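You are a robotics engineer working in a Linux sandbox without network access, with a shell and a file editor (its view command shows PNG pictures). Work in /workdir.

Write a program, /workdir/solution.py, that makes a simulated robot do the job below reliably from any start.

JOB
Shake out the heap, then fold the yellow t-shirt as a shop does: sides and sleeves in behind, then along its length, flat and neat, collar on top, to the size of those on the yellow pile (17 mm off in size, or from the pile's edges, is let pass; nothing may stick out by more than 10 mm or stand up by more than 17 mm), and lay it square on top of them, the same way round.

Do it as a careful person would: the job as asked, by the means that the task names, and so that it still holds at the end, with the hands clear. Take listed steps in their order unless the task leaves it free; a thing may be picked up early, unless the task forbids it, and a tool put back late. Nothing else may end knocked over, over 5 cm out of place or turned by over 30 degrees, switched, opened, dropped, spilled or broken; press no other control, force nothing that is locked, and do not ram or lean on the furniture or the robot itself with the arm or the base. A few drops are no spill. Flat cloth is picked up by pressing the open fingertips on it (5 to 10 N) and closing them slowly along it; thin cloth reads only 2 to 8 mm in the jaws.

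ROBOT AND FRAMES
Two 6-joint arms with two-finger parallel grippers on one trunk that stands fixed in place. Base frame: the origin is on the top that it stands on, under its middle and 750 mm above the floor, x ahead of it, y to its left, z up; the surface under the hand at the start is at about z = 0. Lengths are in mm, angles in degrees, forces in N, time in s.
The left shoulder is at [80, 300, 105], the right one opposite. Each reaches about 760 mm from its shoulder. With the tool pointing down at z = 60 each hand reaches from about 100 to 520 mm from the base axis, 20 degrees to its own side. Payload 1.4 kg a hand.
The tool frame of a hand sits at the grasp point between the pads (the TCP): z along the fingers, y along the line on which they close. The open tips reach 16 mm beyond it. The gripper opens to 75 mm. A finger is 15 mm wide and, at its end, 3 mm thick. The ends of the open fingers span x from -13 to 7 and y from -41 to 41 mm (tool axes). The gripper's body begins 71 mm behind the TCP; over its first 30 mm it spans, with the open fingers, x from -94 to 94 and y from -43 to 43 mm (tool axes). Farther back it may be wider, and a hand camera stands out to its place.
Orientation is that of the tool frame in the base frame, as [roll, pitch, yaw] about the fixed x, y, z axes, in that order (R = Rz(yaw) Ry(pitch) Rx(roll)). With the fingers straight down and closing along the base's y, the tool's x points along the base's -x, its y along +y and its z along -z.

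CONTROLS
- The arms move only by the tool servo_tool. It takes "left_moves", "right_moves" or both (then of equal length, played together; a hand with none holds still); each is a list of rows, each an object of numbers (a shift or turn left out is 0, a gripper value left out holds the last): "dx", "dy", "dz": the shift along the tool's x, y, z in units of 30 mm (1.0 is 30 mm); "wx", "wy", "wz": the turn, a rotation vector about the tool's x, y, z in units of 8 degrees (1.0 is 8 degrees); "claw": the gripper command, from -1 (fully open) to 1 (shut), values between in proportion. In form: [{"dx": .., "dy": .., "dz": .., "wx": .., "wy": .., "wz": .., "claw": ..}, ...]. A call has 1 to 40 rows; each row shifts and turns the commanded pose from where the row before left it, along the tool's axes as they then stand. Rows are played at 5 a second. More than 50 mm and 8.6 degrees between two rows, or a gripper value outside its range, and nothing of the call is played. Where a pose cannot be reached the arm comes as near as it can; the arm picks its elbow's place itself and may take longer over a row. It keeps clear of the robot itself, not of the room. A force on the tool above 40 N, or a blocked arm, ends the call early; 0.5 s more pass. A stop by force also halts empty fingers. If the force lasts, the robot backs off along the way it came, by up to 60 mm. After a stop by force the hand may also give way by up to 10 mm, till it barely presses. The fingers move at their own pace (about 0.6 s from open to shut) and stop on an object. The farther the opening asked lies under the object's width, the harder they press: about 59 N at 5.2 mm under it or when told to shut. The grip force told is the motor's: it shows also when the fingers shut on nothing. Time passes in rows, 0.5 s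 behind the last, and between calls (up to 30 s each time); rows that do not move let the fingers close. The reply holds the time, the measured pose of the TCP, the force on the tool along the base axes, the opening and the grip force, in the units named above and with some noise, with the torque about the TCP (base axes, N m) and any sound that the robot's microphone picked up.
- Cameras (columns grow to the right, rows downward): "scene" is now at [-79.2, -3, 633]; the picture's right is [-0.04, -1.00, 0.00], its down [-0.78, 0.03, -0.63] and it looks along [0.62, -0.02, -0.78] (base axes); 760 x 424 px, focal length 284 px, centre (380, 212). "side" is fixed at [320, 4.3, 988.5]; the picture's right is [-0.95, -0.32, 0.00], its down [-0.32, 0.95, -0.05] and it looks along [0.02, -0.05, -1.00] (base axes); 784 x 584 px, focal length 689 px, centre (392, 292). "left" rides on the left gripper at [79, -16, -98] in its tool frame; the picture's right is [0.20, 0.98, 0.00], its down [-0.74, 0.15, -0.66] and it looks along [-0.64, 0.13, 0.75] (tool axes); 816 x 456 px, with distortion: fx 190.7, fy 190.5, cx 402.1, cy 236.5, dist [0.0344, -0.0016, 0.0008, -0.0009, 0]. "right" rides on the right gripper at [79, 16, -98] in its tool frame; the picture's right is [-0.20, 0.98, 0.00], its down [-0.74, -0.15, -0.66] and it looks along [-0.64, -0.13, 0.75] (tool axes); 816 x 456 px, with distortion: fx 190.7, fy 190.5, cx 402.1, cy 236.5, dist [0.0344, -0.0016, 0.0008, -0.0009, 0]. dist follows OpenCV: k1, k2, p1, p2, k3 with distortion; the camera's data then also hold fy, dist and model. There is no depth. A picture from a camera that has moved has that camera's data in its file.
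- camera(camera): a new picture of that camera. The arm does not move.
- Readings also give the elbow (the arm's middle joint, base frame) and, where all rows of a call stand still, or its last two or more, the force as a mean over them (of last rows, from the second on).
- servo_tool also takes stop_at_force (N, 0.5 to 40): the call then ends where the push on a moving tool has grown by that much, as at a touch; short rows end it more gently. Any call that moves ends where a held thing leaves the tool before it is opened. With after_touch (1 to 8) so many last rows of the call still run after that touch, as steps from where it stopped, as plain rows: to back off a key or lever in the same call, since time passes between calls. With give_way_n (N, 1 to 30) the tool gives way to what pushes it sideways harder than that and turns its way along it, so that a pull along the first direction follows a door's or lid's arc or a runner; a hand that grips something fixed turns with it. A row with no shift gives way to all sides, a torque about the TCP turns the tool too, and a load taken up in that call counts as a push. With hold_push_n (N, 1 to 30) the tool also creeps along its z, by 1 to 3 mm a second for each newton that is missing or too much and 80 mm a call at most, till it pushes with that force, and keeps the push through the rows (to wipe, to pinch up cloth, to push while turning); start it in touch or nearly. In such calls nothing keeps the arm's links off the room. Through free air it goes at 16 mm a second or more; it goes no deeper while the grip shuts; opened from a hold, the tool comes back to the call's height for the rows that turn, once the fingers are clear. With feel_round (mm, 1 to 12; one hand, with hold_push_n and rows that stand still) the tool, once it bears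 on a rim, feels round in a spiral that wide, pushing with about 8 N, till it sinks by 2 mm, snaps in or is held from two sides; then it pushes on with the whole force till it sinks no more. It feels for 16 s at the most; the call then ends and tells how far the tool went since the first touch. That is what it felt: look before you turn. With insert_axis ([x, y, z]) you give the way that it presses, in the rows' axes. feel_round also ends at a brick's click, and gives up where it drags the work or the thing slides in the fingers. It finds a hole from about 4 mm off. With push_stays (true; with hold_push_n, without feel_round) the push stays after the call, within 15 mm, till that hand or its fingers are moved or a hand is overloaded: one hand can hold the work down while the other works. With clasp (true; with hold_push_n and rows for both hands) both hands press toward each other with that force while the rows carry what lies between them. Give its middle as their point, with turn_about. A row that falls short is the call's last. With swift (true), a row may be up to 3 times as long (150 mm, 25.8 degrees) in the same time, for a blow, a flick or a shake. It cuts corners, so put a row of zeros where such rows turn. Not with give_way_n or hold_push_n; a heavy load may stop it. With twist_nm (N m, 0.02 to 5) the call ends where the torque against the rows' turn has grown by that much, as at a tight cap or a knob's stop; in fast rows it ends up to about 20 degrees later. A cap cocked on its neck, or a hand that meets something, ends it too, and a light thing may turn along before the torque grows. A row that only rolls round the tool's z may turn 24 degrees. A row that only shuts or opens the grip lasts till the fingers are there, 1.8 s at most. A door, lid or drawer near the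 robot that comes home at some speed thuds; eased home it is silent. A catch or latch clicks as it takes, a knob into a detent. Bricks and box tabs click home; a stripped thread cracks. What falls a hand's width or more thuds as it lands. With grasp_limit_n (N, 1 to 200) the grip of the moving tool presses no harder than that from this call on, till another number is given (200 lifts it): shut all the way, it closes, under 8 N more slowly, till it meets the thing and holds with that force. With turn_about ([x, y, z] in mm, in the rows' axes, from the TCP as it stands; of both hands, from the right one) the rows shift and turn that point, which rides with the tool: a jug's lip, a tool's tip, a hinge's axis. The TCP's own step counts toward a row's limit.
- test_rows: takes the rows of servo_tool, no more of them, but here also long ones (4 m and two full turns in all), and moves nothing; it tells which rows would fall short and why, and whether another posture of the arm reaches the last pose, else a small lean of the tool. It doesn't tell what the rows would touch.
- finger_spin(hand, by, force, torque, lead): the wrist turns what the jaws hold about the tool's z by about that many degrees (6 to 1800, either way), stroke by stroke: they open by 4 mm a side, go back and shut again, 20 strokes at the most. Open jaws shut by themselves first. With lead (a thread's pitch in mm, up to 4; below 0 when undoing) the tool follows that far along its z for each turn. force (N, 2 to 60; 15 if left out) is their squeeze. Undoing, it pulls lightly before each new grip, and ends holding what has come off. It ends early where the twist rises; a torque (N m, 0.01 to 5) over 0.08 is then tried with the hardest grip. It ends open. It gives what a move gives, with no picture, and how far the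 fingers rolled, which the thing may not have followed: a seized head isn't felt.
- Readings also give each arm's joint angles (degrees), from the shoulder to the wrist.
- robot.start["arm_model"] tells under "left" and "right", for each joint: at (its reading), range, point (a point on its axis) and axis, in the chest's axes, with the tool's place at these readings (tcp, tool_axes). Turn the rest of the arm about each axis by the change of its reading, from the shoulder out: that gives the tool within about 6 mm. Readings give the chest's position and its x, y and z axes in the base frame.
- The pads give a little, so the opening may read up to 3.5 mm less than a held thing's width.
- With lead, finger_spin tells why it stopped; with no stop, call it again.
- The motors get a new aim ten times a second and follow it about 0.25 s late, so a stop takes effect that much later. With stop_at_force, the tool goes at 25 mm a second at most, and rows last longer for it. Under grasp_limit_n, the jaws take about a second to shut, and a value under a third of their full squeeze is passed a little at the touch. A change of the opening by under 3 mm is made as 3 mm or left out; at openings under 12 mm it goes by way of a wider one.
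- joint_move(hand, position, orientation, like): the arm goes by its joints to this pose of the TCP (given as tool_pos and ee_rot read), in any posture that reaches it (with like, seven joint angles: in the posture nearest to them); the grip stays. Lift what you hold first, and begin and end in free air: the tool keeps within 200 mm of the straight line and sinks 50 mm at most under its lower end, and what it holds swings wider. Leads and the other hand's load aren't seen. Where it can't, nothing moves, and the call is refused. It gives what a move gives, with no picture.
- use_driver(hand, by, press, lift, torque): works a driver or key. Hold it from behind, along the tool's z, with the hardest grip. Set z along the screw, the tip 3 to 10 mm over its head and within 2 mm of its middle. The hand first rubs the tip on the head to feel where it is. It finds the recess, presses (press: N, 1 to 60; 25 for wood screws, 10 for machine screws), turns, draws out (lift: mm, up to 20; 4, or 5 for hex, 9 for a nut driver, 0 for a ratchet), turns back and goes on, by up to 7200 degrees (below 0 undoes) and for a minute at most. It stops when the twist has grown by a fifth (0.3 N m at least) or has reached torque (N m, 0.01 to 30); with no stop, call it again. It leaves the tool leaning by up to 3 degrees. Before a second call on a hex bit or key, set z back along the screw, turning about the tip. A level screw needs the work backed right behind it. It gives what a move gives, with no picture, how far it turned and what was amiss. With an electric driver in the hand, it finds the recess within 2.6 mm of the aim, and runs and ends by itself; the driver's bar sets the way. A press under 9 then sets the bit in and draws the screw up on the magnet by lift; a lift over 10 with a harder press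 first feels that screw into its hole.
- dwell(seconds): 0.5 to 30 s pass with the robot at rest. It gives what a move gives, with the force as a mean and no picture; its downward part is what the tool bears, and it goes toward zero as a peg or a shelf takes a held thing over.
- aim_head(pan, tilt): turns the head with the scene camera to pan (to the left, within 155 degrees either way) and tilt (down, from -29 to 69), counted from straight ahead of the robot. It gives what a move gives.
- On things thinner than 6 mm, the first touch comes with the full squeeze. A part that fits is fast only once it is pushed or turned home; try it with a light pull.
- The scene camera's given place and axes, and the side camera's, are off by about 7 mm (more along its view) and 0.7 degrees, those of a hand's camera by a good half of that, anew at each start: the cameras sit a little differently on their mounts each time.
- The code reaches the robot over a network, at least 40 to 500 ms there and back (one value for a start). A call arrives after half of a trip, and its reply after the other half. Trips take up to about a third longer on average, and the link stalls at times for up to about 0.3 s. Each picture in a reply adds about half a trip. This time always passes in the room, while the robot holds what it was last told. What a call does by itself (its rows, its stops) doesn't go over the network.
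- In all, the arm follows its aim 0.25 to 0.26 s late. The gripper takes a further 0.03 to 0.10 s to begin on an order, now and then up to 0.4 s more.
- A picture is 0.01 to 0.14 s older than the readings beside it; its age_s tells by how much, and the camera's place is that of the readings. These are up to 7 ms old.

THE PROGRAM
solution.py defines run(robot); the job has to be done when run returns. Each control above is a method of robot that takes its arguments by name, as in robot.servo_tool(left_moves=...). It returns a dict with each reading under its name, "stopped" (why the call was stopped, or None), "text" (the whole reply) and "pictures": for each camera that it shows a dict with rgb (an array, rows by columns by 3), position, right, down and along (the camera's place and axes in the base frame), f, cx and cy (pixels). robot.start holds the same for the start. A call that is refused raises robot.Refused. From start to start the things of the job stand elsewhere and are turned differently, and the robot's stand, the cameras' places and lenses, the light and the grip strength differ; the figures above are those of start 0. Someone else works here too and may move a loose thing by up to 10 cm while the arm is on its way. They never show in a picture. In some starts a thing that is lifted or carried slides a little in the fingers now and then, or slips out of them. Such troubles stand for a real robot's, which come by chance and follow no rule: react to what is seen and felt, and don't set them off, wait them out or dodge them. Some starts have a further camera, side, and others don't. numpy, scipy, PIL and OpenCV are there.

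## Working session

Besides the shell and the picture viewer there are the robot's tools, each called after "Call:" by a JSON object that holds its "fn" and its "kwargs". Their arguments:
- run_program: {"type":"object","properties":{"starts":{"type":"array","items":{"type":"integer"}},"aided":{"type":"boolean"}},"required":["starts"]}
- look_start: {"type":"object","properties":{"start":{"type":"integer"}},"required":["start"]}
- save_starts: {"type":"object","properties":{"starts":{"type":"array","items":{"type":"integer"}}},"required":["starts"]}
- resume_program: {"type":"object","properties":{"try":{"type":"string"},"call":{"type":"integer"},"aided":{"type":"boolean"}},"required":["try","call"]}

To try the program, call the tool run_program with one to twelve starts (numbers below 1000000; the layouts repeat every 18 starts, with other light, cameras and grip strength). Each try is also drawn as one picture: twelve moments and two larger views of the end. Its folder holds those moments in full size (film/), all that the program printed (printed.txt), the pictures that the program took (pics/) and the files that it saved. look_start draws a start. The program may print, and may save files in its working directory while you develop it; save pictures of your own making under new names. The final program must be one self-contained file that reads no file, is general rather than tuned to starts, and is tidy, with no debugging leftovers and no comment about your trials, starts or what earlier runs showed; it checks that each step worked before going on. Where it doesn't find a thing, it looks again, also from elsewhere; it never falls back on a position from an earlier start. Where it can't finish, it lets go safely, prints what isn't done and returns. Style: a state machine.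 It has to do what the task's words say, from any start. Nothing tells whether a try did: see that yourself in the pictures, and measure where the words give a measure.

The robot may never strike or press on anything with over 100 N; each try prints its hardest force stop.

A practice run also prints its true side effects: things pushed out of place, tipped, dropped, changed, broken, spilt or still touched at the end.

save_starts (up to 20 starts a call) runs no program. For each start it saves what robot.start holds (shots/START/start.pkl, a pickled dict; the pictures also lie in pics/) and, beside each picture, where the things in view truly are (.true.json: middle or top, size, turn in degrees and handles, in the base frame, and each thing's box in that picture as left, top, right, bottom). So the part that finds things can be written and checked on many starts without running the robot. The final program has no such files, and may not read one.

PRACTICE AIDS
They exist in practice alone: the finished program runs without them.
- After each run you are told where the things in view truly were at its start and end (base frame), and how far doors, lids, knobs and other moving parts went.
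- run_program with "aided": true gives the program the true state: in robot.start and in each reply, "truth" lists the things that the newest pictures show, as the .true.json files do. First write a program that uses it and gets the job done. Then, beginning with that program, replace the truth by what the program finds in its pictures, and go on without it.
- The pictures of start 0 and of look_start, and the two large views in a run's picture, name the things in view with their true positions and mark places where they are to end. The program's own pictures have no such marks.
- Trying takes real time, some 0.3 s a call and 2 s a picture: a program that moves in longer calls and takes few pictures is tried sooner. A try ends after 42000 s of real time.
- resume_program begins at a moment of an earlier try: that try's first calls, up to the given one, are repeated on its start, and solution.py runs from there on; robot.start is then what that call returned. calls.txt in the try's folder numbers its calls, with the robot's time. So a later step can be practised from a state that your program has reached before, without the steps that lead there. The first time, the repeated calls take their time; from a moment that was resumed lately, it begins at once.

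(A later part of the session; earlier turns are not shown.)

```bash
cd /workdir && cat src/d_skills.py; cat devx.py
```

```text
# ------------------------------------------------------------------ skills

CLOTH, RIM_LEAN = 4.0, 16.0
CAMERA = np.array([79.0, -16.0, -98.0])


class Spot:
    """A place to pinch, as the head's camera sees it, with the hand's attitude and opening."""

    def __init__(self, xy, att, gap):
        self.xy, self.att, self.gap = np.asarray(xy, float), att, gap

    def touch(self):
        """The height of the TCP at which the lower fingertip meets cloth that lies on the table."""
        x, y, z = tool_frame(self.att[:2], self.att[2])[2]
        return CLOTH + 7 * abs(x) + (self.gap / 2 + 3) * abs(y) - TIP * z


def facing(frame, hand, twist, forward, inward=0.0):
    """A hand's attitude in a frame: turned toward the other hand, its fingertips swung forward and inward."""
    return np.append(turn2(frame.heading) @ [forward, -SIDE[hand] * inward], frame.heading - SIDE[hand] * twist)


def pitched(frame, hand, inward, pitch):
    """The attitude of a hand that holds an edge which runs across a frame: leaned inward, then pitched about that edge."""
    att = facing(frame, hand, 90, 0, inward)
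    return attitude_of(rotation(-pitch * at(direction(frame.heading + 90), 0.0)) @ tool_frame(att[:2], att[2]))


class Skills:
    """Looking, pinching, shaking, laying down and sliding the tray."""

    def __init__(self, robot):
        self.robot, self.arms = robot, Arms(robot)
        self.head = None
        self.work = Frame((0, 0))
        self.edges = []
        self.pile = self.pile_size = self.home = None
        self.offset = {hand: np.zeros(2) for hand in HANDS}

    # Looking

    def picture(self, camera):
        return View(self.robot.camera(camera=camera)["pictures"][camera])

    def look(self, pan, tilt):
        if self.head != (round(pan), tilt):
            self.head = (round(pan), tilt)
            self.arms.reading = self.robot.aim_head(pan=self.head[0], tilt=tilt)
        return self.picture("scene")

    def look_at_shirt(self, tilt=57, aside=0):
        view = self.look(bearing(self.work.place([400, 0])) + aside, tilt)
        corners = self.pile.box(*self.pile_size / 2 + 12)
        view.ignore(np.concatenate([raised(corners, 0.0), raised(corners, PILE_TOP)]))
        return view

    def look_at_hanging(self, hands):
        middle = np.mean([self.arms.tcp(hand) for hand in hands], 0)
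        return hanging(self.look_at_shirt(45), Frame(middle, self.work.heading), (-240.0, 240.0), middle[2])

    def room_on_table(self, xy):
        return min(offset - np.max(np.asarray(xy) @ normal) for normal, offset in self.edges)

    def behind_fingers(self, hand, view, points):
        frame, tcp = self.arms.frame(hand), self.arms.tcp(hand)
        eye, rays = (view.position - tcp) @ frame, (points - view.position) @ frame
        crossing = eye + rays * ((7.0 - eye[0]) / np.minimum(rays[..., 0], -1e-3))[..., None]
        out, back = abs(crossing[..., 1]) - self.arms.opening(hand) / 2, TIP - crossing[..., 2]
        return (back > -7) & (out < 9 + 0.8 * back) & ((out > -7 - 0.1 * back) | (back > 50))

    def match(self, hand, scene, xy, heights):
        """Matches the cloth round a place in the hand's picture to the head's, and keeps the offset between them."""
        view, step, reach = self.picture(hand), 1.5, 22
        wide = raster(*[(-(40 + reach) * step, (40.5 + reach) * step)] * 2, step)
        near, shifts = wide[reach:-reach, reach:-reach], wide[40:-40, 40:-40]
        weight, seen, expected = np.exp(-(near ** 2).sum(-1) / (2 * 33.0 ** 2)), 1.0, 1.0
        for z in heights:
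            points = raised(xy + self.offset[hand] + near, z)
            weight *= view.covers(points) & ~self.behind_fingers(hand, view, points)
            seen = np.minimum(seen, 2 * view.sample(view.cloth, points) - 1)
            expected = np.minimum(expected, 2 * scene.sample(scene.cloth, raised(xy + wide, z)) - 1)
        seen = seen * weight / max(weight.sum(), 1.0)
        score = cv2.matchTemplate(expected.astype(np.float32), seen.astype(np.float32), cv2.TM_CCORR)
        best = np.unravel_index(np.argmax(score - 0.05 * (shifts ** 2).sum(-1) / 20.0 ** 2), score.shape)
        if score[best] < 0.6 or abs(shifts[best]).max() > (reach - 1) * step:
            raise Trouble("the cloth is no longer where it was seen")
        self.offset[hand] = self.offset[hand] - shifts[best]

    # Handling cloth

    def rest(self, hands=HANDS, high=False):
        x, z = (270.0, 400.0) if high else (330.0, 230.0)
        return Leg({hand: self.arms.goal(hand, np.array([x, SIDE[hand] * 320, z])) for hand in hands}, free=True)

    def shifted(self, hands, by, gap=None):
        return {hand: Goal(by=by, gap=gap) for hand in hands}

    def abreast(self, u, half, z, v=0.0, turn=0.0, rise=0.0):
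        """A leg for both hands to the two sides of a place, turned about it or with the left one raised."""
        frame = self.work.moved(u, v, turn)
        return Leg({hand: self.arms.goal(hand, frame.point(0, SIDE[hand] * half, z + SIDE[hand] * rise)) for hand in HANDS})

    def along_hem(self, u, half, z, lean, twist=90.0, **pace):
        """A leg for hands that hold the hem flat between their pads."""
        return Leg({hand: Goal(self.work.point(u, SIDE[hand] * half, z), facing(self.work, hand, twist, lean))
                    for hand in HANDS}, **pace)

    def over(self, spots, z, gap=None, **pace):
        return Leg({hand: Goal(at(spot.xy + self.offset[hand], z), spot.att, spot.gap if gap is None else gap, True)
                    for hand, spot in spots.items()}, **pace)

    def sight(self, spots, scene, hover, heights):
        """Brings the hands over their spots and has their cameras check them."""
        self.arms.move([Leg({hand: Goal(at(spot.xy + self.offset[hand], hover + 45), spot.att, spot.gap)
                             for hand, spot in spots.items()}, free=True), self.over(spots, hover)])
        for hand, spot in spots.items():
            self.match(hand, scene, spot.xy, heights)

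    def pinch(self, spots, scene, hover=48.0, heights=(4.0,)):
        """Presses the open fingertips down, undoes the slide that the soft arm makes in doing so, and shuts them."""
        arms = self.arms
        self.sight(spots, scene, hover, heights)
        give = {hand: np.linalg.norm(spot.xy - shoulder(hand)[:2]) / 20 - 2 for hand, spot in spots.items()}
        arms.move([self.over(spots, hover - 14, pace=22),
                   Leg({hand: Goal(at(spot.xy + self.offset[hand], spot.touch() - give[hand]), firm=True)
                        for hand, spot in spots.items()}, pace=8)])
        arms.move([Leg({hand: Goal(by=(arms.pos[hand] - arms.tcp(hand)) * [1, 1, -1] - give[hand] * UP, firm=True)
                        for hand in spots}, pace=8),
                   Leg({hand: Goal(gap=0.0, firm=True) for hand in spots}, rows=2)])
        self.check_grip(spots)

    def take(self, find_spots, **options):
        """Looks, pinches the spots that find_spots gives for the picture, and tries anew if that fails."""
        self.offset = {hand: np.clip(offset, -18, 18) for hand, offset in self.offset.items()}
        for tries_left in (2, 1, 0):
            scene = self.look_at_shirt()
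            spots = find_spots(scene)
            try:
                self.pinch(spots, scene, **options)
                return spots
            except Trouble as trouble:
                log('=   retry', trouble)
                self.offset.update({hand: np.zeros(2) for hand in spots})
                self.arms.move(self.release(spots) + [self.rest(spots)])
                if not tries_left or isinstance(trouble, Blocked):
                    raise

    def spots(self, frame, wishes, gap, play=45.0):
        """The spots for hands that are to pinch at (u, v, heading) of a frame."""
        places = {hand: frame.place(wish[:2]) for hand, wish in wishes.items()}
        atts = self.arms.stance({hand: (places[hand] + self.offset[hand], frame.heading + wish[2])
                                 for hand, wish in wishes.items()}, play)
        return {hand: Spot(places[hand], atts[hand], gap) for hand in wishes}

    def tip_spot(self, hand, shape, way):
        """The spot at which the fingers straddle the tip of the cloth that points farthest in a direction."""
        tip = shape.tip(way)
        inward = shape.inward(tip)
        straight = bearing(radial(hand, self.work.place(tip))) - self.work.heading
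        heading = straight + np.clip(wrap(2 * (bearing(inward) - straight)) / 2, -45, 45)
        return self.spots(self.work, {hand: (*(tip + 18 * inward), heading)}, 42.0)

    def arcs(self, ends, bow):
        """The legs that turn pinched edges over, each on a bow from where it lies to its end, a place and attitude."""
        def on_bow(hand, angle):
            start, (end, att), share = at(self.arms.pos[hand], TIP), ends[hand], (1 - np.cos(angle)) / 2
            height = bow * np.linalg.norm(end[:2] - start[:2]) / 2
            return Goal(start + (end - start) * share + height * np.sin(angle) * UP,
                        self.arms.att[hand] + (att - self.arms.att[hand]) * share)

        return [Leg({hand: on_bow(hand, angle) for hand in ends}, pace=34) for angle in np.radians([25, 55, 90, 125, 155, 180])]

    def check_grip(self, hands):
        if min(self.arms.opening(hand) for hand in hands) < 0.7:
            raise Trouble("the fingers hold nothing")

    def release(self, hands, gap=30.0, rise=65.0, away=(0.0, 0.0)):
        return [Leg({hand: Goal(gap=gap) for hand in hands}), Leg({hand: Goal(by=at(away, rise)) for hand in hands})]

    def smooth_off(self, heading):
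        """The legs that let go of an edge which stands in the jaws, and stroke it over in a direction."""
        way = direction(heading)
        return [Leg(self.shifted(HANDS, at(9 * way, 0.0), 22.0), rows=2), Leg(self.shifted(HANDS, at(22 * way, 14.0)), pace=18),
                Leg(self.shifted(HANDS, 55 * UP))]

    def shake(self, hands, stroke=100.0, times=2):
        arms = self.arms
        tops = {hand: arms.pos[hand].copy() for hand in hands}
        arms.play({hand: [arms.row_to(hand, tops[hand] - drop * UP, arms.att[hand], 0.0)
                          for drop in (stroke, 0.0) * times] for hand in hands}, swift=True)
        self.check_grip(hands)

    def tauten(self, limit, step=20.0):
        """Parts the hands till the cloth between them pulls; returns half of its span."""
        def half(place):
            return (self.work.local(place("left"))[1] - self.work.local(place("right"))[1]) / 2

        def part(by):
            way = at(direction(self.work.heading + 90), 0.0)
            self.arms.move([Leg({hand: Goal(self.arms.pos[hand] + SIDE[hand] * by * way) for hand in HANDS})])

        while half(self.arms.pos.get) - half(self.arms.tcp) < 7 and half(self.arms.pos.get) < limit:
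            part(step)
        strain = half(self.arms.pos.get) - half(self.arms.tcp)
        if strain > 13:
            part(7 - strain)
        self.check_grip(HANDS)
        return half(self.arms.tcp)

    def holding_hands(self):
        return [hand for hand in HANDS if self.arms.gap[hand] == 0 and self.arms.opening(hand) > 0.7]

    def let_go(self):
        """Lowers what is held to the middle of the table, opens the hands and withdraws them."""
        arms = self.arms
        aloft = [hand for hand in self.holding_hands() if arms.pos[hand][2] > 110]
        idle = [hand for hand in HANDS if hand not in aloft]

        def lowered():
            shift = self.work.place([340, 0]) - np.mean([arms.pos[hand][:2] for hand in aloft], 0)
            return [Leg({hand: arms.goal(hand, at(arms.pos[hand][:2] + shift, 140)) for hand in aloft})]

        steps = [lambda: self.release(idle)] * bool(idle) + [lambda hand=hand: [self.rest([hand])] for hand in idle]
        steps += [lowered, lambda: self.release(aloft, 45)[:1], lambda: [self.rest(aloft)]] * bool(aloft)
        for legs in steps:
            try:
                arms.move(legs(), grasp_limit_n=200)
            except (Trouble, self.robot.Refused):
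                continue

    # The tray

    def find_pile(self):
        """Finds the bare pile: where it was last, or else anywhere on the table."""
        self.arms.move([self.rest(high=True)])
        pans = [] if self.pile is None else [bearing(self.pile.origin + [80, 0])]
        for pan in pans + [-35, 0, 35, -70, 70]:
            view = self.look(pan, 54)
            guess = pile_guess(view)
            if guess is not None and view.covers(raised(guess.box(150, 125), RIM_TOP)).all():
                found = Folded(view, guess, (PILE_TOP - 6, RIM_TOP))
                self.pile = found.frame
                return view, found
        raise Trouble("the yellow pile is not seen")

    def camera_goal(self, hand, eye, att):
        """The goal that puts a hand's camera at a place."""
        return Goal(eye - tool_frame(att[:2], att[2]) @ (CAMERA * [1, SIDE[hand], 1]), att, 20.0)

    def inspect(self):
        """Looks at the pile from straight above with the right hand, and along its top with the left."""
        above = self.camera_goal("right", at(self.pile.origin, 390), facing(self.pile, "right", -90, 30, 13))
        self.arms.move([Leg({"right": above})])
        from_above = self.picture("right")
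        way = radial("left", self.pile.origin)
        level = self.camera_goal("left", at(self.pile.origin - 260 * way, 86), attitude(bearing(way), 70))
        self.arms.move([self.rest(["right"], high=True), Leg({"left": Goal(level.pos + 90 * UP, level.att, 20.0)}), Leg({"left": level})])
        from_level = self.picture("left")
        self.arms.move([Leg(self.shifted(["left"], 90 * UP)), self.rest(["left"], high=True)])
        return from_above, from_level

    def rim_goal(self, pile, z, out=0.0, gap=None):
        place = pile.point(0, -self.pile_size[1] / 2 - TRAY_MARGIN - out, z)
        att = self.arms.leaned_clear("right", at(place, max(z, 70)), facing(pile, "right", 0, 0, RIM_LEAN), direction(pile.heading))
        return {"right": Goal(place, att, gap, z < 70)}

    def slide_tray(self, target):
        """Takes the tray by the middle of its right rim and slides it till the pile is at the target."""
        arms, pile = self.arms, Frame(self.pile.origin + self.offset["right"], self.pile.heading)
        arms.move([Leg(self.rim_goal(pile, 150, 10, 22.0)), Leg(self.rim_goal(pile, 66, 6))])
        view = self.picture("right")
        rim = pile.moved(0, -self.pile_size[1] / 2 - TRAY_MARGIN)
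        grid = raster((-90.0, 0.0), (-45.0, 45.0), 1.0)
        tray = pieces(view.shows(view.dark, raised(rim.place(grid), RIM_TOP)), 300)
        across = np.percentile(Shape(tray[0], grid).border(1, -1, -90, 0)[:, 1], 70) if tray else -np.inf
        if across < -40:
            raise Trouble("the tray's rim is not where it was seen")
        pile = pile.moved(0, across + 2)
        target = Frame(target.origin + pile.origin - self.pile.origin, target.heading)
        for aside in (0.0, -6.0, 6.0):
            arms.move([Leg(self.rim_goal(pile, 50, 6 + aside)), Leg(self.rim_goal(pile, 25, 6 + aside), pace=9)])
            if arms.tcp("right")[2] < 33:
                pile, target = pile.moved(0, -aside), target.moved(0, -aside)
                break
            arms.move([Leg(self.shifted(["right"], 28 * UP))])
        else:
            raise Trouble("the fingers do not get down round the tray's rim")
        arms.move([Leg(self.rim_goal(pile, 25, 0, 0.0), rows=2)], grasp_limit_n=25)
        self.check_grip(["right"])
        self.home = self.home or self.pile
        arms.move([Leg(self.rim_goal(target, 26), pace=18)])
        lag = (arms.pos["right"] - arms.tcp("right"))[:2]
        arms.move([Leg(self.rim_goal(Frame(target.origin + lag, target.heading), 26), pace=12)])
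        arms.move([Leg(self.rim_goal(target, 26, 2, 16.0)), Leg(self.rim_goal(target, 60, 10), pace=20),
                   Leg(self.rim_goal(target, 150, 20))], grasp_limit_n=200)
        self.pile = Frame(target.origin - pile.origin + self.pile.origin, target.heading)
import time, os, builtins, glob, pickle, traceback
for _f in sorted(glob.glob('/workdir/src/[a-z]_*.py')): exec(compile(open(_f).read(),_f,'exec'))
np.set_printoptions(precision=1, suppress=True, linewidth=200)
def log(*a):
    with open('log.txt','a') as f: builtins.print(*a,file=f)
def variant(): return int(os.getcwd().split('start')[-1].split('_')[0])
def I(v): return np.round(v).astype(int).tolist()
class Spy:
    """logs every call of the robot"""
    def __init__(s,robot): s._r=robot; s.start=robot.start; s.Refused=robot.Refused; s.t0=time.time(); s.truth=robot.start.get('truth'); s.tag=''; s.arms=None; s.n=0; s.cpu=0; s.t=0
    def thing(s,name):
        for t in s.truth or []:
            if t['name']==name: return t
    def shirt(s): return s.thing('yellow t-shirt')
    def __getattr__(s,name):
        f=getattr(s._r,name)
        def g(**k):
            cpu=time.process_time()-s.cpu; r=f(**k); s.n+=1; s.cpu=time.process_time(); s.t=r.get('t',s.t)
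            if r.get('truth'): s.truth=r['truth']
            o=f" #{s.n} [{time.time()-s.t0:.0f}s t={r.get('t','')}] {'' if name=='servo_tool' else name} {k.get('camera','')}{s.tag} {r['stopped'] or ''}"; s.tag=''
            if name=='servo_tool':
                for h in HANDS:
                    if h+'_moves' in k:
                        p=np.array(r[h+'_tool_pos']); o+=f" | {h[0]}{len(k[h+'_moves'])} {I(p)}"+(f" e{I(p-s.arms.pos[h])} a{I(s.arms.att[h])}" if s.arms else '')+f" F{I(r[h+'_wrist_force'])} g{r[h+'_finger_gap']}/{r[h+'_grip_force']:.0f}"
                ex=[l for l in r['text'].split('\n') if not l.startswith(('stops so far','t:','left_','right_','chest','head pan','left joints allow','right joints allow'))]
                if ex: o+="\n   >> "+" / ".join(ex)[:400]
            t=s.shirt()
            if t and name=='camera' and k['camera'] in ('scene','side'): o+=f" {I(t['own_corners'])} n{I(t['neck'])} open {t['lies_open']} top {t['top_z']}"
            log(o.replace(', ',',')); return r
        return g
def slot(n):
    """a distinct number for each of the runs started together"""
    for i in range(n):
        try:
            os.close(os.open(f'/workdir/slots/{i}',os.O_CREAT|os.O_EXCL)); return i
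        except FileExistsError: pass
    return 0

class Stop(Exception): pass
SIDE_AFTER=('check_spread','fold_length','check_folded','check_stack')
class Dev(Job):
    """the job with logging; stops before a named state or after so many troubles"""
    stop_at=None; max_troubles=3; limit=330; unfold_limit=1e9
    def __init__(s,robot):
        r=Spy(robot); super().__init__(r); r.arms=s.arms; s.r=r; s.troubles=0
    def step(s,state):
        n=state.__name__; log(f'= {n} t={s.r.t} #{s.r.n}')
        if n in SIDE_AFTER: s.side()
        if n==s.stop_at or s.r.t>s.limit or (s.r.t>s.unfold_limit and n in ('hang','trade','grab_heap')): raise Stop()
        return state()
    def side(s):
        try: s.r.camera(camera='side')
        except s.r.Refused: pass
    def peek(s,hands=False):
        s.side(); s.r.camera(camera='scene')
        if hands: s.r.camera(camera='left'); s.r.camera(camera='right')
    def recover(s,state,trouble,k):
        log('= TROUBLE',type(trouble).__name__,trouble,'| line',[f.name for f in traceback.extract_tb(trouble.__traceback__)][3:]); s.troubles+=1
        if s.troubles>=s.max_troubles: raise Stop()
        return super().recover(state,trouble,k)
    def look_at_hanging(s,hands):
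        sh=super().look_at_hanging(hands); log(f'=   hang area {sh.area/1000:.0f}k print {sh.print_area:.0f} at {I(sh.marks.mean(0)) if len(sh.marks) else None} depths {I(sh.depths())} half {s.half_span:.0f} tilt/dep/w/over/mid {I([sh.tilt,sh.depth,sh.breadth,sh.overhang,sh.middle])}'); return sh
    def match(s,hand,scene,xy,z):
        super().match(hand,scene,xy,z); log(f'    match {hand} {I(xy)} offset {I(s.offset[hand])}')
    def go(s,first=None):
        if first: s.survey=getattr(s,first)
        try: s.run()
        except Stop: log('= STOP')
        except Exception: log('= CRASH',traceback.format_exc())
        log(f'= END t={s.r.t} real {time.time()-s.r.t0:.0f}')
def resumed(robot,pile=(337,-446,6)):
    j=Dev(robot); j.pile=Frame(pile[:2],pile[2]); j.pile_size=np.array([224,186.])
    j.edges=[(direction(a),o) for a,o in ((0,555),(90,425),(180,200),(-90,900))]; j.arms.walls=j.edges[1:3]
    return j
def guarded(f):
    def g(robot):
        try: f(robot)
        except Exception: log('= CRASH',traceback.format_exc())
    return g
def resumed_from(robot,run):
    """a Dev whose table edges and pile come from the pictures of an earlier run"""
    import sys; sys.path.insert(0,'/workdir')
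    from vis import load
    j=Dev(robot); fs=sorted(glob.glob(f'/workdir/runs/{run}/pics/*_scene.png')); fs=[f for f in fs if '000_' not in f]
    j.edges=table_edges([View(load(f)) for f in fs[:3]]); j.arms.walls=[e for e in j.edges if abs(wrap(bearing(e[0])-150))<90]
    n=sum(l.startswith('= park_tray') for l in open(f'/workdir/runs/{run}/log.txt'))
    for k,f in enumerate(fs[3:3+min(n,2)]):
        v=View(load(f)); g=pile_guess(v); found=Folded(v,g,(PILE_TOP-6,RIM_TOP)); j.pile=found.frame; j.pile_size=np.array([found.length+4,found.width])
        if k==0 and n>1: j.home=j.pile
    log('edges',[(round(bearing(e[0])),e[1]) for e in j.edges],'pile',I(j.pile.origin),round(j.pile.heading),j.pile_size)
    return j
```

```bash
cd /workdir && cat src/e_job.py
```

```text
# ------------------------------------------------------------------ the job

PARKED, BESIDE = (310.0, -395.0), (372.0, -215.0)
ROUNDED_EDGES = (8.0, 6.0)
FOLD_ALLOWANCE, TAPER, CUFF = 11.0, 0.058, 310.0
HOLD_LEAN, SCOOP = 24.0, 28.0
MOST_REGRIPS, TIME_LIMIT = 14, 1500.0


class Spoilt(Trouble):
    """The shirt does not lie as a state needs it; it has to be shaken out anew."""


class Job(Skills):
    """The state machine. A state looks, checks what it finds, acts, and returns the next state."""

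    def __init__(self, robot):
        super().__init__(robot)
        self.holder, self.holds_end, self.turned, self.regrips = "left", False, False, 0
        self.half_span, self.drape, self.spreads = 0.0, None, 0
        self.hem = self.shirt = self.strip = None
        self.sides_open = []
        self.far_offset, self.pile_offset = dict(self.offset), dict(self.offset)

    def survey(self):
        self.edges = table_edges([self.look(pan, 52) for pan in (45, 0, -45)])
        self.arms.walls = [edge for edge in self.edges if abs(wrap(bearing(edge[0]) - 150)) < 90]
        return self.park_tray

    def park_tray(self):
        """Slides the tray out of the room that the spread shirt needs."""
        found = self.find_pile()[1]
        self.pile_size = np.array([found.length, found.width]) + ROUNDED_EDGES
        if self.work.local(self.pile.box(*self.pile_size / 2 + TRAY_MARGIN))[:, 1].max() < -250:
            return self.grab_heap
        self.slide_tray(self.work.moved(*PARKED))
        return self.park_tray

    # Shaking out

    def find_heap(self):
        for aside in (15, -25, 55):
            try:
                return lying(self.look_at_shirt(54, aside), Frame((0, 0)), (80, 640), (-480, 640), (55.0,), 4.0).core()
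            except Trouble:
                continue
        raise Trouble("the heap is not seen")

    def grab_heap(self):
        arms = self.arms
        arms.move([self.rest(high=True)])
        place = self.find_heap()
        hand = "left" if place[1] > -130 else "right"
        arms.move([Leg({hand: arms.goal(hand, at(place, 230.0))}), Leg({hand: Goal(gap=OPEN_GAP)})])
        place = place + lying(self.picture(hand), Frame(place), (-190, 190), (-190, 190), (55.0,), 4.0).core()
        for z in (76.0, 40.0, 4.0):
            arms.move([Leg({hand: Goal(gap=OPEN_GAP)}), Leg({hand: arms.goal(hand, at(place, z + 70))}),
                       Leg({hand: arms.goal(hand, at(place, z))}, pace=30), Leg({hand: Goal(gap=0.0)}, rows=2)])
            if arms.opening(hand) > 0.7:
                self.holder, self.holds_end, self.regrips = hand, False, 0
                return self.hang
        raise Trouble("the fingers got no hold of the heap")

    def dangling(self, hands, u, v, z):
        """A leg for the holder, at v on its own side, and for the other hand next to it."""
        places = {hand: (v, z) if hand == self.holder else (v - 130, max(z - 80, 50)) for hand in hands}
        return Leg({hand: self.arms.goal(hand, self.work.point(u, SIDE[self.holder] * v, z))
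                    for hand, (v, z) in places.items()})

    def take_lowest(self, hands, keep):
        """Trails the lowest tip of the hanging shirt on the table, and has the hand that is not the holder take it."""
        side, taker = SIDE[self.holder], OTHER[self.holder]
        length = np.clip(self.arms.tcp(self.holder)[2] - self.look_at_hanging(hands).extent(1)[0], 200, 525)
        keep = keep and length > (390 if len(hands) == 1 else 225)
        start = np.array([250.0, -80.0 if len(hands) == 1 else -10.0])
        legs = [self.dangling(hands, *start + share * ([425, 210] - start), max(length + z, 60))
                for share, z in ((0.0, 25), (0.62, -65), (1.0, -200))]
        letting_go = [hand for hand in hands if hand == taker or not keep]
        if not keep:
            legs.append(self.dangling(hands, 410, 200, 70))
        if letting_go:
            legs += self.release(letting_go, 45) + [self.rest(letting_go)]
        self.arms.move(legs)
        self.take(lambda scene: self.tip_spot(taker, lying(scene, self.work, (120, 480), (-220, 220)), (-1, -0.7 * side)))
        self.holder, self.holds_end = taker, True
        return self.stretch if keep else self.hang

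    def hang(self):
        """Hangs the shirt from one hand and shakes it. What hangs lowest is a corner of the hem or a cuff."""
        hands, other = [self.holder], OTHER[self.holder]
        self.count_regrip()
        self.arms.move([Leg(self.shifted(hands, 60 * UP)),
                        Leg({**self.dangling(hands, 330, 40, 220).goals, **self.rest([other]).goals}),
                        self.dangling(hands, 330, 20, 550)])
        self.shake(hands)
        return self.take_lowest(hands, self.holds_end)

    def stretch(self):
        """Pulls the shirt taut between the hands and shakes it."""
        lift = Leg({hand: Goal(by=np.array([0, SIDE[hand] * 25 * (self.arms.pos[OTHER[hand]][2] > 40), 70]))
                    for hand in HANDS if self.arms.pos[hand][2] < 40})
        self.arms.move([lift, self.abreast(380, 130, 240), self.abreast(400, 130, 490)])
        self.half_span = self.tauten(255)
        self.shake(HANDS)
        self.drape = self.look_at_hanging(HANDS)
        return self.choose_regrip

    def count_regrip(self):
        self.regrips += 1
        if self.regrips > MOST_REGRIPS:
            raise Spoilt("the shirt does not come open")

    def choose_regrip(self):
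        """Where a whole edge hangs below, both hands take its corners; else one hand takes the lowest tip."""
        drape = self.drape
        self.count_regrip()
        self.turned, self.spreads = False, 0
        if drape.depth > 175 + 3.5 * abs(drape.tilt) and 225 < drape.breadth < 335 and drape.overhang < 45:
            return self.lay_lower_edge
        apex = drape.tip((0, -1), 10.0)[0]
        if drape.depth < 300 and abs(apex) > 40:
            self.holder = "right" if apex > 0 else "left"
        return self.untwist if drape.depth < 130 and self.half_span < 190 else self.trade

    def untwist(self):
        """One hand lets go of a shirt that is wound round itself."""
        self.arms.move([Leg({OTHER[self.holder]: Goal(gap=45.0)}, rows=3)])
        return self.hang

    def trade(self):
        """The holder keeps its grip, and the other hand gives up its own for the lowest tip."""
        self.arms.move([self.dangling(HANDS, 350, 65, 520)])
        self.shake(HANDS)
        return self.take_lowest(HANDS, True)

    def lay_lower_edge(self):
        """Levels the lower edge of the hanging shirt, and lays it on the table toward the robot."""
        half, rise = (self.half_span - 14) * direction(-np.clip(self.drape.tilt, -30, 30))
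        self.arms.move([self.abreast(255, half, 460, rise=rise), Leg({}, rows=3)])
        drape = self.look_at_hanging(HANDS)
        v, z = turn2(drape.tilt) @ [drape.middle, -drape.depth]
        v, depth = np.clip(-v, -50, 50), np.clip(-z, 200, 430)
        self.arms.move([self.abreast(u, half, depth + z, v, rise=rise) for u, z in ((262, 42), (365, -20), (435, -115))]
                       + [self.abreast(400, min(half, 165), 50, v)] + self.release(HANDS, 40, 80) + [self.rest()])
        self.hem = self.work.moved(295, 0)
        return self.take_hem

    def turn_over(self):
        """Sets the hem down turned by a right angle, so that each hand can take the other's corner."""
        way_down = ((380, 20, 450, -45), (365, 50, 380, -80), (345, 25, 220, -88), (315, -55, 40, -98))
        self.arms.move([self.abreast(u, self.half_span, z, v, turn) for u, v, z, turn in way_down]
                       + self.release(HANDS, 40, 80) + [self.rest()])
        self.hem, self.turned = self.work.moved(313, -62, 80), True
        return self.take_hem

    def hem_corners(self, scene):
        """The spots on the near edge of the cloth, just inside its corners, at which the fingers close across it."""
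        shape = lying(scene, self.hem, (-130, 130), (-250, 250))
        left, right = (shape.tip((-1.7, side)) for side in (1, -1))
        turn = bearing(left - right) - 90
        if np.linalg.norm(left - right) < 200 or abs(turn) > 40:
            raise Spoilt("the hem does not lie open")
        frame = self.hem.moved(*(left + right) / 2, turn)
        shape = lying(scene, frame, (-90, 90), (-260, 260))
        wishes = {}
        for hand in HANDS:
            side = SIDE[hand]
            v = shape.edge(1, side, 10, 36)[0]
            u = shape.edge(0, -1, *sorted([v - 30 * side, v - 6 * side]))[0]
            wishes[hand] = (u + 5, v - 13 * side, -90 * side)
        self.half_span = (wishes["left"][1] - wishes["right"][1]) / 2
        return self.spots(frame, wishes, 34.0)

    def take_hem(self):
        """Shakes the shirt by the corners of its near edge, and tells whether that is the hem, with the print to the robot."""
        self.take(self.hem_corners)
        log('=   hem half', I(self.half_span))
        if not 118 < self.half_span < 165:
            return self.stretch
        half = self.half_span = max(self.half_span + 4, 140)
        self.arms.move([Leg(self.shifted(HANDS, 70 * UP)), self.along_hem(380, half - 8, 240, 45),
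                        self.along_hem(420, half, 490, 82)])
        self.shake(HANDS)
        self.drape = self.look_at_hanging(HANDS)
        depths, print_depth = self.drape.depths(), self.drape.print_depth()
        if max(depths) < 320 or min(depths) < 230 or (print_depth is not None and print_depth < 180):
            return self.choose_regrip
        return self.turn_over if print_depth is None and not self.turned else self.spread

    def spread(self):
        """Draws the shirt out over the table's edge, so that it lies face down with its hem toward the robot."""
        half = self.half_span
        dip = [self.along_hem(u, half, z, lean) for u, z, lean in ((330, 450, 80), (450, 330, 70), (575, 215, 55))]
        self.arms.move(dip + [self.along_hem(590, half, 460, 80), self.along_hem(590, half, 440, 78, rows=3),
                              self.along_hem(272, half, 118, 20, 62), self.along_hem(158, half - 2, 24, 20, 52, pace=30)]
                       + self.release(HANDS, 24, 70) + [self.rest()])
        self.hem, self.spreads = self.work.moved(152, 0), self.spreads + 1
        return self.check_spread

    def check_spread(self):
        """The shirt has to lie face down, open and square to the robot, with both sleeves out."""
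        shirt = Spread(self.look_at_shirt(), self.hem)
        reach = min(SIDE[hand] * shirt.shape.tip((0, SIDE[hand]))[1] for hand in HANDS) - shirt.half
        log('=   spread', I([shirt.length, shirt.half, *[SIDE[hand] * shirt.shape.tip((0, SIDE[hand]))[1] for hand in HANDS], shirt.frame.heading]), I(shirt.frame.origin))
        self.turned = shirt.shape.print_area < 1500
        if self.turned and shirt.half > 142 and reach > 12 and abs(wrap(shirt.frame.heading - self.work.heading)) < 7:
            self.shirt, self.sides_open = shirt.frame, list(HANDS)
            return self.fold_side
        if self.spreads > 2:
            raise Spoilt("the shirt does not lie flat")
        return self.take_hem

    # Folding

    def fold_side(self):
        """Turns one side in, by its cuff and its corner of the hem together."""
        own = self.sides_open[0]
        side, gap = SIDE[own], 30.0
        outward = side * direction(self.shirt.heading + 90)

        def cuff_and_corner(scene):
            shape = lying(scene, self.shirt, (-40, 500), (-290, 290))
            border = shape.border(1, side, 220, 440)
            outer = border[side * border[:, 1] > (side * border[:, 1]).max() - 32]
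            u, v = outer[len(outer) // 2]
            near = max(22.0, 150 - self.work.local(self.shirt.place([0, 150 * side]))[0])
            corner = shape.edge(1, side, near - 12, near + 18)[0]
            wishes = {own: (u, v - 8 * side, 0.0), OTHER[own]: (near, corner - 6 * side, 0.0)}
            return self.spots(self.shirt, wishes, gap, 20.0)

        ends = {}
        for hand, spot in self.take(cuff_and_corner).items():
            u, v = self.shirt.local(spot.xy)
            flap = side * v - (self.pile_size[1] / 2 + FOLD_ALLOWANCE + TAPER * (u - CUFF))
            place = self.shirt.place([u + 2 * TAPER * flap - 4 * (hand != own), v - 2 * side * flap]) + self.offset[hand]
            ends[hand] = at(place, 28.0), spot.att + at(18 * outward, 0.0)
        self.far_offset[own] = self.offset[own]
        self.arms.move(self.arcs(ends, 0.92))
        self.check_grip(HANDS)
        self.arms.move(self.smooth_off(bearing(-outward)) + [self.rest()])
        self.sides_open.pop(0)
        return self.fold_side if self.sides_open else self.fold_length

    def hem_ends(self, scene):
        """The spots on the hem of the strip, just inside its sides."""
        strip = self.strip = Spread(scene, self.shirt, 8.0)
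        log('=   strip', I([strip.length, strip.half, strip.frame.heading]), I(strip.frame.origin), [I([strip.shape.edge(1, side, u, u + 50)[0] for side in (1, -1)]) for u in (10, 110, 210, 320)])
        if abs(2 * strip.half + 16 - self.pile_size[1]) > 25:
            raise Spoilt("the sides are not folded in as they should be")
        self.shirt, spots = strip.frame, {}
        for hand in HANDS:
            side = SIDE[hand]
            v = side * max(side * strip.shape.edge(1, side, 14, 50)[0] - 12, 66)
            u = strip.shape.edge(0, -1, *sorted([v - 22 * side, v]))[0] + 5
            spots[hand] = Spot(strip.frame.place([u, v]), facing(strip.frame, hand, 97, 7, 30), 36.0)
        return spots

    def shoulder_corner(self, hand, frame):
        """Where the side edge and the shoulder end of the strip lie, as a hand that is over them sees it."""
        side = SIDE[hand]
        shape = lying(self.picture(hand), frame, (200, 440), sorted([10 * side, 160 * side]), (7.0,))
        v = shape.edge(1, side, 250, 285)[0]
        return np.array([shape.edge(0, 1, *sorted([v - 45 * side, v - 15 * side]))[0], v])

    def gripped_at(self, frame, pull):
        """Where across a frame each hand holds the cloth, and a little farther out to keep it taut."""
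        return {hand: frame.local(self.arms.tcp(hand)[:2] - self.offset[hand])[1] + pull * SIDE[hand] for hand in HANDS}

    def fold_length(self):
        """Takes the hem, with the sides that are turned in on it, and lays it on the shoulders."""
        self.take(self.hem_ends, heights=(4.0, 10.0))
        frame, across = self.shirt, self.gripped_at(self.shirt, 4.0)

        def carried(u, z, forward):
            return Leg({hand: Goal(at(frame.place([u, across[hand]]) + self.offset[hand], z),
                                   facing(frame, hand, 97, forward, 30)) for hand in HANDS}, pace=35)

        legs = [carried(16, 60, 8), carried(24, 150, 4), carried(28, 237, 4)]
        self.offset = dict(self.far_offset)
        self.arms.move(legs + [carried(120, 185, 8), carried(205, 125, 5), carried(235, 80, -3)])
        self.check_grip(HANDS)
        self.side()
        corners = {hand: self.shoulder_corner(hand, Frame(frame.origin + self.offset[hand], frame.heading)) for hand in HANDS}
        log('=   corners', I(corners['left']), I(corners['right']), 'across', I(list(across.values())))
        for hand, (u, v) in corners.items():
            across[hand] += np.clip(v - self.strip.shape.edge(1, SIDE[hand], 310, 350)[0], -20, 20)
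        end = np.clip(np.mean([u for u, v in corners.values()]) - 14, 255, 385)
        self.arms.move([carried(end - 14, 70, 0), carried(end, 48, 0)] + self.smooth_off(frame.heading) + [self.rest()])
        self.shirt = frame.moved(end - 65, 0, 180)
        return self.check_folded

    def check_folded(self):
        bundle = Folded(self.look_at_shirt(), self.shirt, (4.0, 16.0))
        log('=   bundle', I([bundle.length, bundle.width, bundle.frame.heading]), I(bundle.frame.origin), 'pile', I(self.pile_size))
        self.shirt = bundle.frame
        return self.fetch_tray

    # Stacking

    def fetch_tray(self):
        """Slides the tray next to the folded shirt, where both hands reach the pile."""
        self.find_pile()
        edge = self.work.local(self.shirt.box(*self.pile_size / 2))[:, 1].min()
        target = self.work.moved(BESIDE[0], min(BESIDE[1], edge - 12 - TRAY_MARGIN - self.pile_size[1] / 2))
        if np.linalg.norm(self.pile.origin - target.origin) < 20 and abs(wrap(self.pile.heading - target.heading)) < 8:
            return self.sight_pile
        self.slide_tray(target)
        return self.fetch_tray

    def sight_pile(self):
        """Has each hand's camera find the bare pile, from where that hand will let go of the shirt."""
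        scene, pile = self.find_pile()
        hover, spots = PILE_TOP + 55, {}
        for hand in HANDS:
            xy = pile.frame.place([pile.length / 2 - 15, SIDE[hand] * (pile.width / 2 - 14)])
            att = self.arms.leaned_clear(hand, at(xy + self.offset[hand], hover), pitched(pile.frame, hand, HOLD_LEAN, 8),
                                         radial(hand, xy))
            spots[hand] = Spot(xy, att, 42.0)
        self.sight(spots, scene, hover, (14.0, PILE_TOP - 6))
        self.pile_offset, self.offset = self.offset, dict(self.far_offset)
        self.arms.move([Leg(self.shifted(HANDS, 70 * UP)), self.rest()])
        return self.stack

    def fold_ends(self, scene):
        """The spots at which one finger gets under the fold and the other comes down on it."""
        self.shirt = Folded(scene, self.shirt, (4.0, 16.0)).frame
        frame, spots = self.shirt.moved(0, 0, 180), {}
        shape = lying(scene, frame, (-170, 170), (-150, 150), (5.0, 14.0))
        for hand in HANDS:
            v = shape.edge(1, SIDE[hand], -85, -45)[0] - 15 * SIDE[hand]
            u = shape.edge(0, -1, *sorted([v - 20 * SIDE[hand], v]))[0] - 2
            spots[hand] = Spot(frame.place([u, v]), pitched(frame, hand, HOLD_LEAN, SCOOP), 42.0)
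            log('=   fold end', I([u, v]))
        return spots

    def stack(self):
        """Lifts the shirt by its fold, and draws it onto the pile from the collar's end, face up."""
        arms = self.arms
        self.take(self.fold_ends, hover=62.0, heights=(5.0, 14.0))
        frame, half = self.shirt.moved(0, 0, 180), self.pile_size[0] / 2
        across = self.gripped_at(frame, 9.0)
        log('=   across', I(list(across.values())))

        def holding(frame, offsets, u, z, pitch, pace=35):
            return Leg({hand: Goal(at(frame.place([u, across[hand]]) + offsets[hand], z),
                                   pitched(frame, hand, HOLD_LEAN, pitch)) for hand in HANDS}, pace=pace)

        lift = ((-95, 55, 30, 25), (-20, 170, 30), (10, 285, 45))
        arms.move([holding(frame, self.offset, *step) for step in lift]
                  + [holding(self.pile, self.pile_offset, -half - 10, 285, 58, 28)])
        self.check_grip(HANDS)
        self.look(bearing(self.pile.origin + [80, 0]), 54)
        self.side()
        way_down = ((-half - 5, 252, 52, 18), (-half + 60, 228, 42, 25), (0, 185, 28, 30), (half - 78, 125, 15, 30),
                    (half - 49, 82, 12, 15))
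        arms.move([holding(self.pile, self.pile_offset, *step) for step in way_down])
        self.check_grip(HANDS)
        self.peek(True)
        arms.move(self.smooth_off(self.pile.heading) + [self.rest(high=True)])
        return self.check_stack

    def check_stack(self):
        self.look(bearing(self.pile.origin + [80, 0]), 54)
        self.inspect()
        return self.return_tray

    def return_tray(self):
        if self.home is not None:
            self.slide_tray(self.home)
        self.arms.move([self.rest(high=True)])
        return None

    # Running

    def recover(self, state, trouble, failures):
        print(f"{state.__name__}: {trouble}")
        in_the_air = state in (self.hang, self.stretch, self.trade, self.lay_lower_edge, self.turn_over, self.take_hem,
                               self.spread)
        holding = self.holding_hands()
        if in_the_air and len(holding) == 1 and not isinstance(trouble, Spoilt):
            self.holder = holding[0]
            return self.hang
        self.let_go()
        if isinstance(trouble, Spoilt) or in_the_air or failures % 3 == 0:
            return self.park_tray
        return state

    def run(self):
        state, failures = self.survey, {}
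        while state is not None and self.arms.reading["t"] < TIME_LIMIT:
            try:
                state = self.step(state)
            except (Trouble, self.robot.Refused) as trouble:
                failures[state] = failures.get(state, 0) + 1
                state = self.recover(state, trouble, failures[state])

    def step(self, state):
        return state()
```

```bash
cd /workdir && for f in ov.py stages.py sidev.py ends.py foldv.py touchz.py; do echo "#### $f"; cat $f; done; ls runs | tail -30; cat /tmp/r3.py; cat dry2.py
```

```text
#### ov.py
import sys,glob,re
for d in sorted(glob.glob(f'runs/{sys.argv[1]}_start*'),key=lambda d:int(d.split('start')[-1])):
    n=d.split('start')[-1]
    if len(sys.argv)>2 and n not in sys.argv[2].split(','): continue
    o=['']
    for l in open(d+'/log.txt'):
        if not l.startswith('='): continue
        l=l[1:].strip()
        if l.startswith('hang area'):
            m=re.search(r'print (\d+).*half (\d+) tilt/dep/w/over/mid (.*)',l); t=eval(m[3])
            if o[-1].startswith(('hang','trade')): o[-1]+="(L%d)"%max(eval(re.search(r"depths (.*?])",l)[1]))
            else: o[-1]+=f'(h{m[2]} t{t[0]} d{t[1]} w{t[2]} o{t[3]}'+(' P' if int(m[1])>2000 else '')+')'
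        elif l.startswith('TROUBLE'): o.append('!!'+l.split(' ',2)[2].split('|')[0].strip()[:28]+'!!')
        elif l.startswith('retry'): o.append('r:'+l.split()[2][:7])
        elif re.match(r'\w+ t=',l):
            s=l.split()[0]
            if s in ('choose_regrip','survey'): continue
            o.append(s+('@'+l.split('t=')[1].split('.')[0] if s in('grab_heap','spread','fold_side','take_hem','END','stack') else ''))
        else: o.append(l[:200])
    print(n,' '.join(o)); print()
#### stages.py
"""stages.py RUN [starts]: top views of the stages of folding for each start -> v/a.png"""
import sys,os
from pics import *
run=sys.argv[1]; starts=[int(x) for x in sys.argv[2].split(',')] if len(sys.argv)>2 and sys.argv[2] else None
want=sys.argv[3].split(',') if len(sys.argv)>3 else ['check_spread','fold_length','check_folded','check_stack']
ims=[];lab=[]
for d in dirs(run):
    n=int(d.split('start')[-1].split('_')[0])
    if starts and n not in starts: continue
    L=listing(d); row=[]
    for st in want:
        vs=sorted({e[1] for e in L if e[0]==st})
        if not vs: row.append(None); continue
        es=[e for e in L if e[1]==vs[-1]]
        if st=='check_stack':
            e=[e for e in es if e[2]=='right'] 
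            if not e: row.append(None); continue
            p=load(e[0][3]); c=p['position']; row.append((top(p,(int(c[0])-170,int(c[0])+170),(int(c[1])-170,int(c[1])+170),60,1.0),f'{n} {st}'))
        else:
            e=[e for e in es if e[2]=='side'] or [e for e in es if e[2]=='scene']
            if not e: row.append(None); continue
            row.append((top(load(e[0][3]),(80,600),(-260,260),8,1.4),f'{n} {st}'))
    if row[0] is None: continue
    for r in row:
        ims.append(np.zeros((370,370,3),np.uint8) if r is None else np.clip(r[0]*1.25,0,255).astype(np.uint8)); lab.append('' if r is None else r[1])
cols=len(want) if len(ims)<=len(want)*4 else 2*len(want)
if os.path.exists('v/a.png'): os.remove('v/a.png')
montage(ims,cols,min(380,1600//cols),'v/a.png',lab)
#### sidev.py
"""sidev.py RUNDIR [camera] : top views of all side pictures"""
import sys; from pics import *
d='runs/'+sys.argv[1]; ims=[];lab=[]
first=int(sys.argv[2]) if len(sys.argv)>2 else 0
for st,vis,cam,f,l in [e for e in listing(d) if e[2]=='side'][first:]:
    m=re.search(r'n(\[.*?\]) open \S+ top (\S+)',l); n=eval(m[1])
    if st in('stack','check_stack','restack','return_tray'): im=top(load(f),(200,560),(n[1]-180,n[1]+180),55,0.9)
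    elif st=='check_folded': im=top(load(f),(200,560),(-180,180),12,0.9)
    else: im=top(load(f),(80,620),(-270,270),8,1.35)
    ims.append(np.clip(im*1.25,0,255).astype(np.uint8)); lab.append(f'{st} {l.split()[0]} top {m[2]}')
montage(ims,min(4,len(ims)),400,'v/a.png',lab)
#### ends.py
"""ends.py DIR... : top view and oblique view of the stacked shirt"""
import sys; from pics import *
ims=[];lab=[]
for a in sys.argv[1:]:
  for d in sorted(glob.glob('runs/'+a+'*')):
    L=[e for e in listing(d) if e[0]=='check_stack']
    s=[e for e in L if e[2]=='side']; c=[e for e in L if e[2]=='scene']
    if not c: continue
    e=(s or c)[-1]
    m=re.search(r'n(\[.*?\]) open \S+ top (\S+)',e[4]); n=eval(m[1]) if m else [0,-240]
    ims.append(np.clip(top(load(e[3]),(220,540),(n[1]-160,n[1]+160),60,0.8)*1.25,0,255).astype(np.uint8)); lab.append(f'{d[5:]} top {m and m[2]}')
    g=[e for e in L if e[2]=='left']
    if g:
        ims.append(np.clip(load(g[-1][3])['rgb'][20:260,280:520,::-1]*1.2,0,255).astype(np.uint8)); lab.append('')
montage(ims,min(4,len(ims)),400,'v/a.png',lab)
#### foldv.py
import sys; from pics import *
st=sys.argv[2]; ims=[];lab=[]; k=int(sys.argv[4]) if len(sys.argv)>4 else 0
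box=eval(sys.argv[5]) if len(sys.argv)>5 else (60,400,200,620)
for run in sys.argv[1].split(','):
  for d in dirs(run):
    n=int(d.split('start')[-1].split('_')[0])
    if len(sys.argv)>3 and sys.argv[3] and str(n) not in sys.argv[3].split(','): continue
    L=[e for e in listing(d) if e[0]==st]
    for cam in ('left','right'):
        es=[e for e in L if e[2]==cam]
        if es: ims.append(np.clip(load(es[k][3])['rgb'][box[0]:box[1],box[2]:box[3],::-1]*1.35,0,255).astype(np.uint8)); lab.append(f'{n} {cam}')
montage(ims,4,380,'v/a.png',lab)
#### touchz.py
"""touchz.py RUN: contact height minus the predicted one, for each pinch"""
import sys; exec(open('/workdir/devx.py').read())
from pics import *
G={'hang':42,'trade':42,'take_hem':34,'fold_side':30,'fold_length':36,'stack':42}
for d in dirs(sys.argv[1]):
    L=open(d+'/log.txt').read().split('\n'); o={'l':[],'r':[]}; st=''
    for i,l in enumerate(L):
        m=re.match(r'= (\w+) t=',l)
        if m: st=m[1]
        if l.startswith('    match') and st in G and 'camera' not in L[i+1] and L[i+1].startswith(' #'):
            for h,p,e,a,F in re.findall(r'\| ([lr])\d+ (\[[-\d,]+\]) e(\[[-\d,]+\]) a(\[[-\d,]+\]) F(\[[-\d,]+\])',L[i+1]):
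                p,e,a,F=map(eval,(p,e,a,F)); t=Spot((0,0),np.array(a,float),G[st]).touch()
                o[h].append(f"{st[:1] if st in('hang','trade') else {'take_hem':'H','fold_side':'S','fold_length':'L','stack':'F'}[st]}{p[2]-t:+.0f}"+('?' if F[2]<4 else ''))
    print(d[-3:],'l',' '.join(o['l'])); print('    r',' '.join(o['r']))
046_start129
046_start130
046_start131
046_start132
046_start134
046_start136
046_start137
046_start138
046_start139
046_start142
047_start126
048_start127
049_start139
050_start139
051_start139
052_start139
053_start139
054_start139
055_start144
055_start145
055_start146
055_start147
055_start148
055_start149
055_start150
055_start151
055_start152
055_start153
055_start154
055_start155
exec(open('/workdir/dry2.py').read().split("if __name__")[0])
for hx,hy,off in ((140,12,(3,-20)),(150,0,(0,0)),(145,-10,(-12,10))):
    j=job(); j.side=lambda:None; j.peek=lambda *a:None; j.pile=Frame((385,-242),1); j.pile_size=np.array([227,187.]); j.shirt=Frame((hx,hy),1)
    j.offset={h:np.array(off,float) for h in HANDS}; j.strip=D(shape=D(edge=lambda a,s,*k:[92*s]))
    def take(f,**k):
        sp={h:Spot(j.shirt.place([5,SIDE[h]*67]),facing(j.shirt,h,97,7,30),36.) for h in HANDS}; j.pinch(sp,None); return sp
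    j.take=take; j.shoulder_corner=lambda h,f:np.array([335,92*SIDE[h]])
    mv=j.arms.move
    def move(legs,**k): mv(legs,**k); notes.append(str([I(j.arms.att[h]) for h in HANDS]).replace(' ',''))
    j.arms.move=move
    show('len',j,j.fold_length)
    j.shirt=Frame((380,5),181); fr=j.shirt.moved(0,0,180)
    j.take=lambda f,**k:j.pinch({h:Spot(fr.place([-108,SIDE[h]*71]),pitched(fr,h,HOLD_LEAN,35),42.) for h in HANDS},None,62.)
    show('stack',j,j.stack)
j=job(); j.arms.gap=dict(left=0.,right=0.); j.arms.move([j.along_hem(420,146,490,82)]); j.half_span=146; show('spread',j,j.spread)
import sys,os; sys.path.insert(0,'/workdir')
from fake import Fake
os.makedirs('/tmp/f_start0',exist_ok=True); os.chdir('/tmp/f_start0'); open('log.txt','w')
exec(open('/workdir/devx.py').read())
plan=Arms.plan; notes=[]
def plan2(s,legs,start=None):
    out=plan(s,legs,start)
    if out[2]>0.45:
        o=f'STRAIN {out[2]:.2f}'
        for h,t in out[0].items():
            fr=tool_frame(t[:,3:5],t[:,5]); sl,B=solve_arm(h,t[:,:3],fr); st=s.strain(h,t[:,:3],fr); k=st.argmax()
            if st[k]>0.4: o+=f' [{h} {k}/{len(t)} {I(t[k,:6])} slack {sl[k]:.0f} body {body_gap(h,B)[k]:.0f}]'
        notes.append(o)
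    return out
Arms.plan=plan2
class D:
    def __init__(s,**k): s.__dict__.update(k)
    def tip(s,*a): return s.t
    def extent(s,a): return s.t[1],0
def job():
    r=Fake((396,297,113),(398,-297,119),40); j=Job(r); j.pile=Frame((310,-395)); j.pile_size=np.array([224,186.])
    j.edges=[(direction(a),o) for a,o in ((0,555),(90,425),(180,200),(-90,900))]; j.arms.walls=j.edges[1:3]
    j.match=lambda *a:None; j.look_at_shirt=lambda *a:None; j.arms.move([j.rest()]); return j
def show(name,j,f):
    t=j.arms.reading['t']
    try: f()
    except Trouble as e: notes.append('TROUBLE '+str(e))
    print(name,f"{j.arms.reading['t']-t:.1f}s",*notes); notes.clear()
def tip_take(j,dx=0,dy=0):
    def take(f):
        h=OTHER[j.holder]; side=SIDE[j.holder]
        j.pinch(j.spots(j.work,{h:(282+dx,side*(14+dy),side*51)},42.),None)
    return take
if __name__=='__main__':
  for L in (200,260,320,420,520):
    for v in (0,):
        j=job(); j.holder='left'; j.holds_end=True; j.arms.move([Leg({'left':Goal(np.array([300,50,30.]),attitude(-40),0.)},free=True)])
        j.look_at_hanging=lambda h:D(t=(v,550-L)); j.take=tip_take(j,20,30); show(f'hang {L} {v}',j,j.hang)
        if L>220:
            j.tauten=lambda *a:j.arms.move([j.abreast(400,230,490)]) or 230; show('  stretch',j,j.stretch); show('  trade',j,j.trade); show('  stretch',j,j.stretch)
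  for half,tilt,dep in ((240,0,215),(225,4,260),(150,0,420),(165,30,390),(165,-30,330),(220,0,340),(220,20,400),(190,-24,300)):
    j=job(); j.arms.move([j.abreast(400,half,490)]); j.half_span=half; j.drape=D(tilt=tilt); j.look_at_hanging=lambda h:D(tilt=0,middle=-2*tilt,depth=dep)
    show(f'lay {half} {tilt} {dep}',j,j.lay_lower_edge)
  j=job(); j.arms.gap=dict(left=0.,right=0.); j.arms.move([j.along_hem(420,146,490,82)]); j.half_span=146; show('turn',j,j.turn_over)
  for fr in (Frame((303,-30),78),Frame((285,-30),90),Frame((303,-30),65),Frame((285,0),0),Frame((285,30),20),Frame((115,0),0)):
    j=job(); sp=j.spots(fr,{h:(0,SIDE[h]*142,-90*SIDE[h]) for h in HANDS},34.)
    j.take=lambda f:j.pinch(sp,None); j.half_span=142; j.look_at_hanging=lambda h:D(depths=lambda:[0],print_depth=lambda:None)
    show(f'take {I(fr.origin)} {fr.heading} {[I(s.att) for s in sp.values()]}',j,j.take_hem)
    j.holder='left'; j.look_at_hanging=lambda h:D(t=(0,100)); j.take=tip_take(j); show('  trade',j,j.trade)
```

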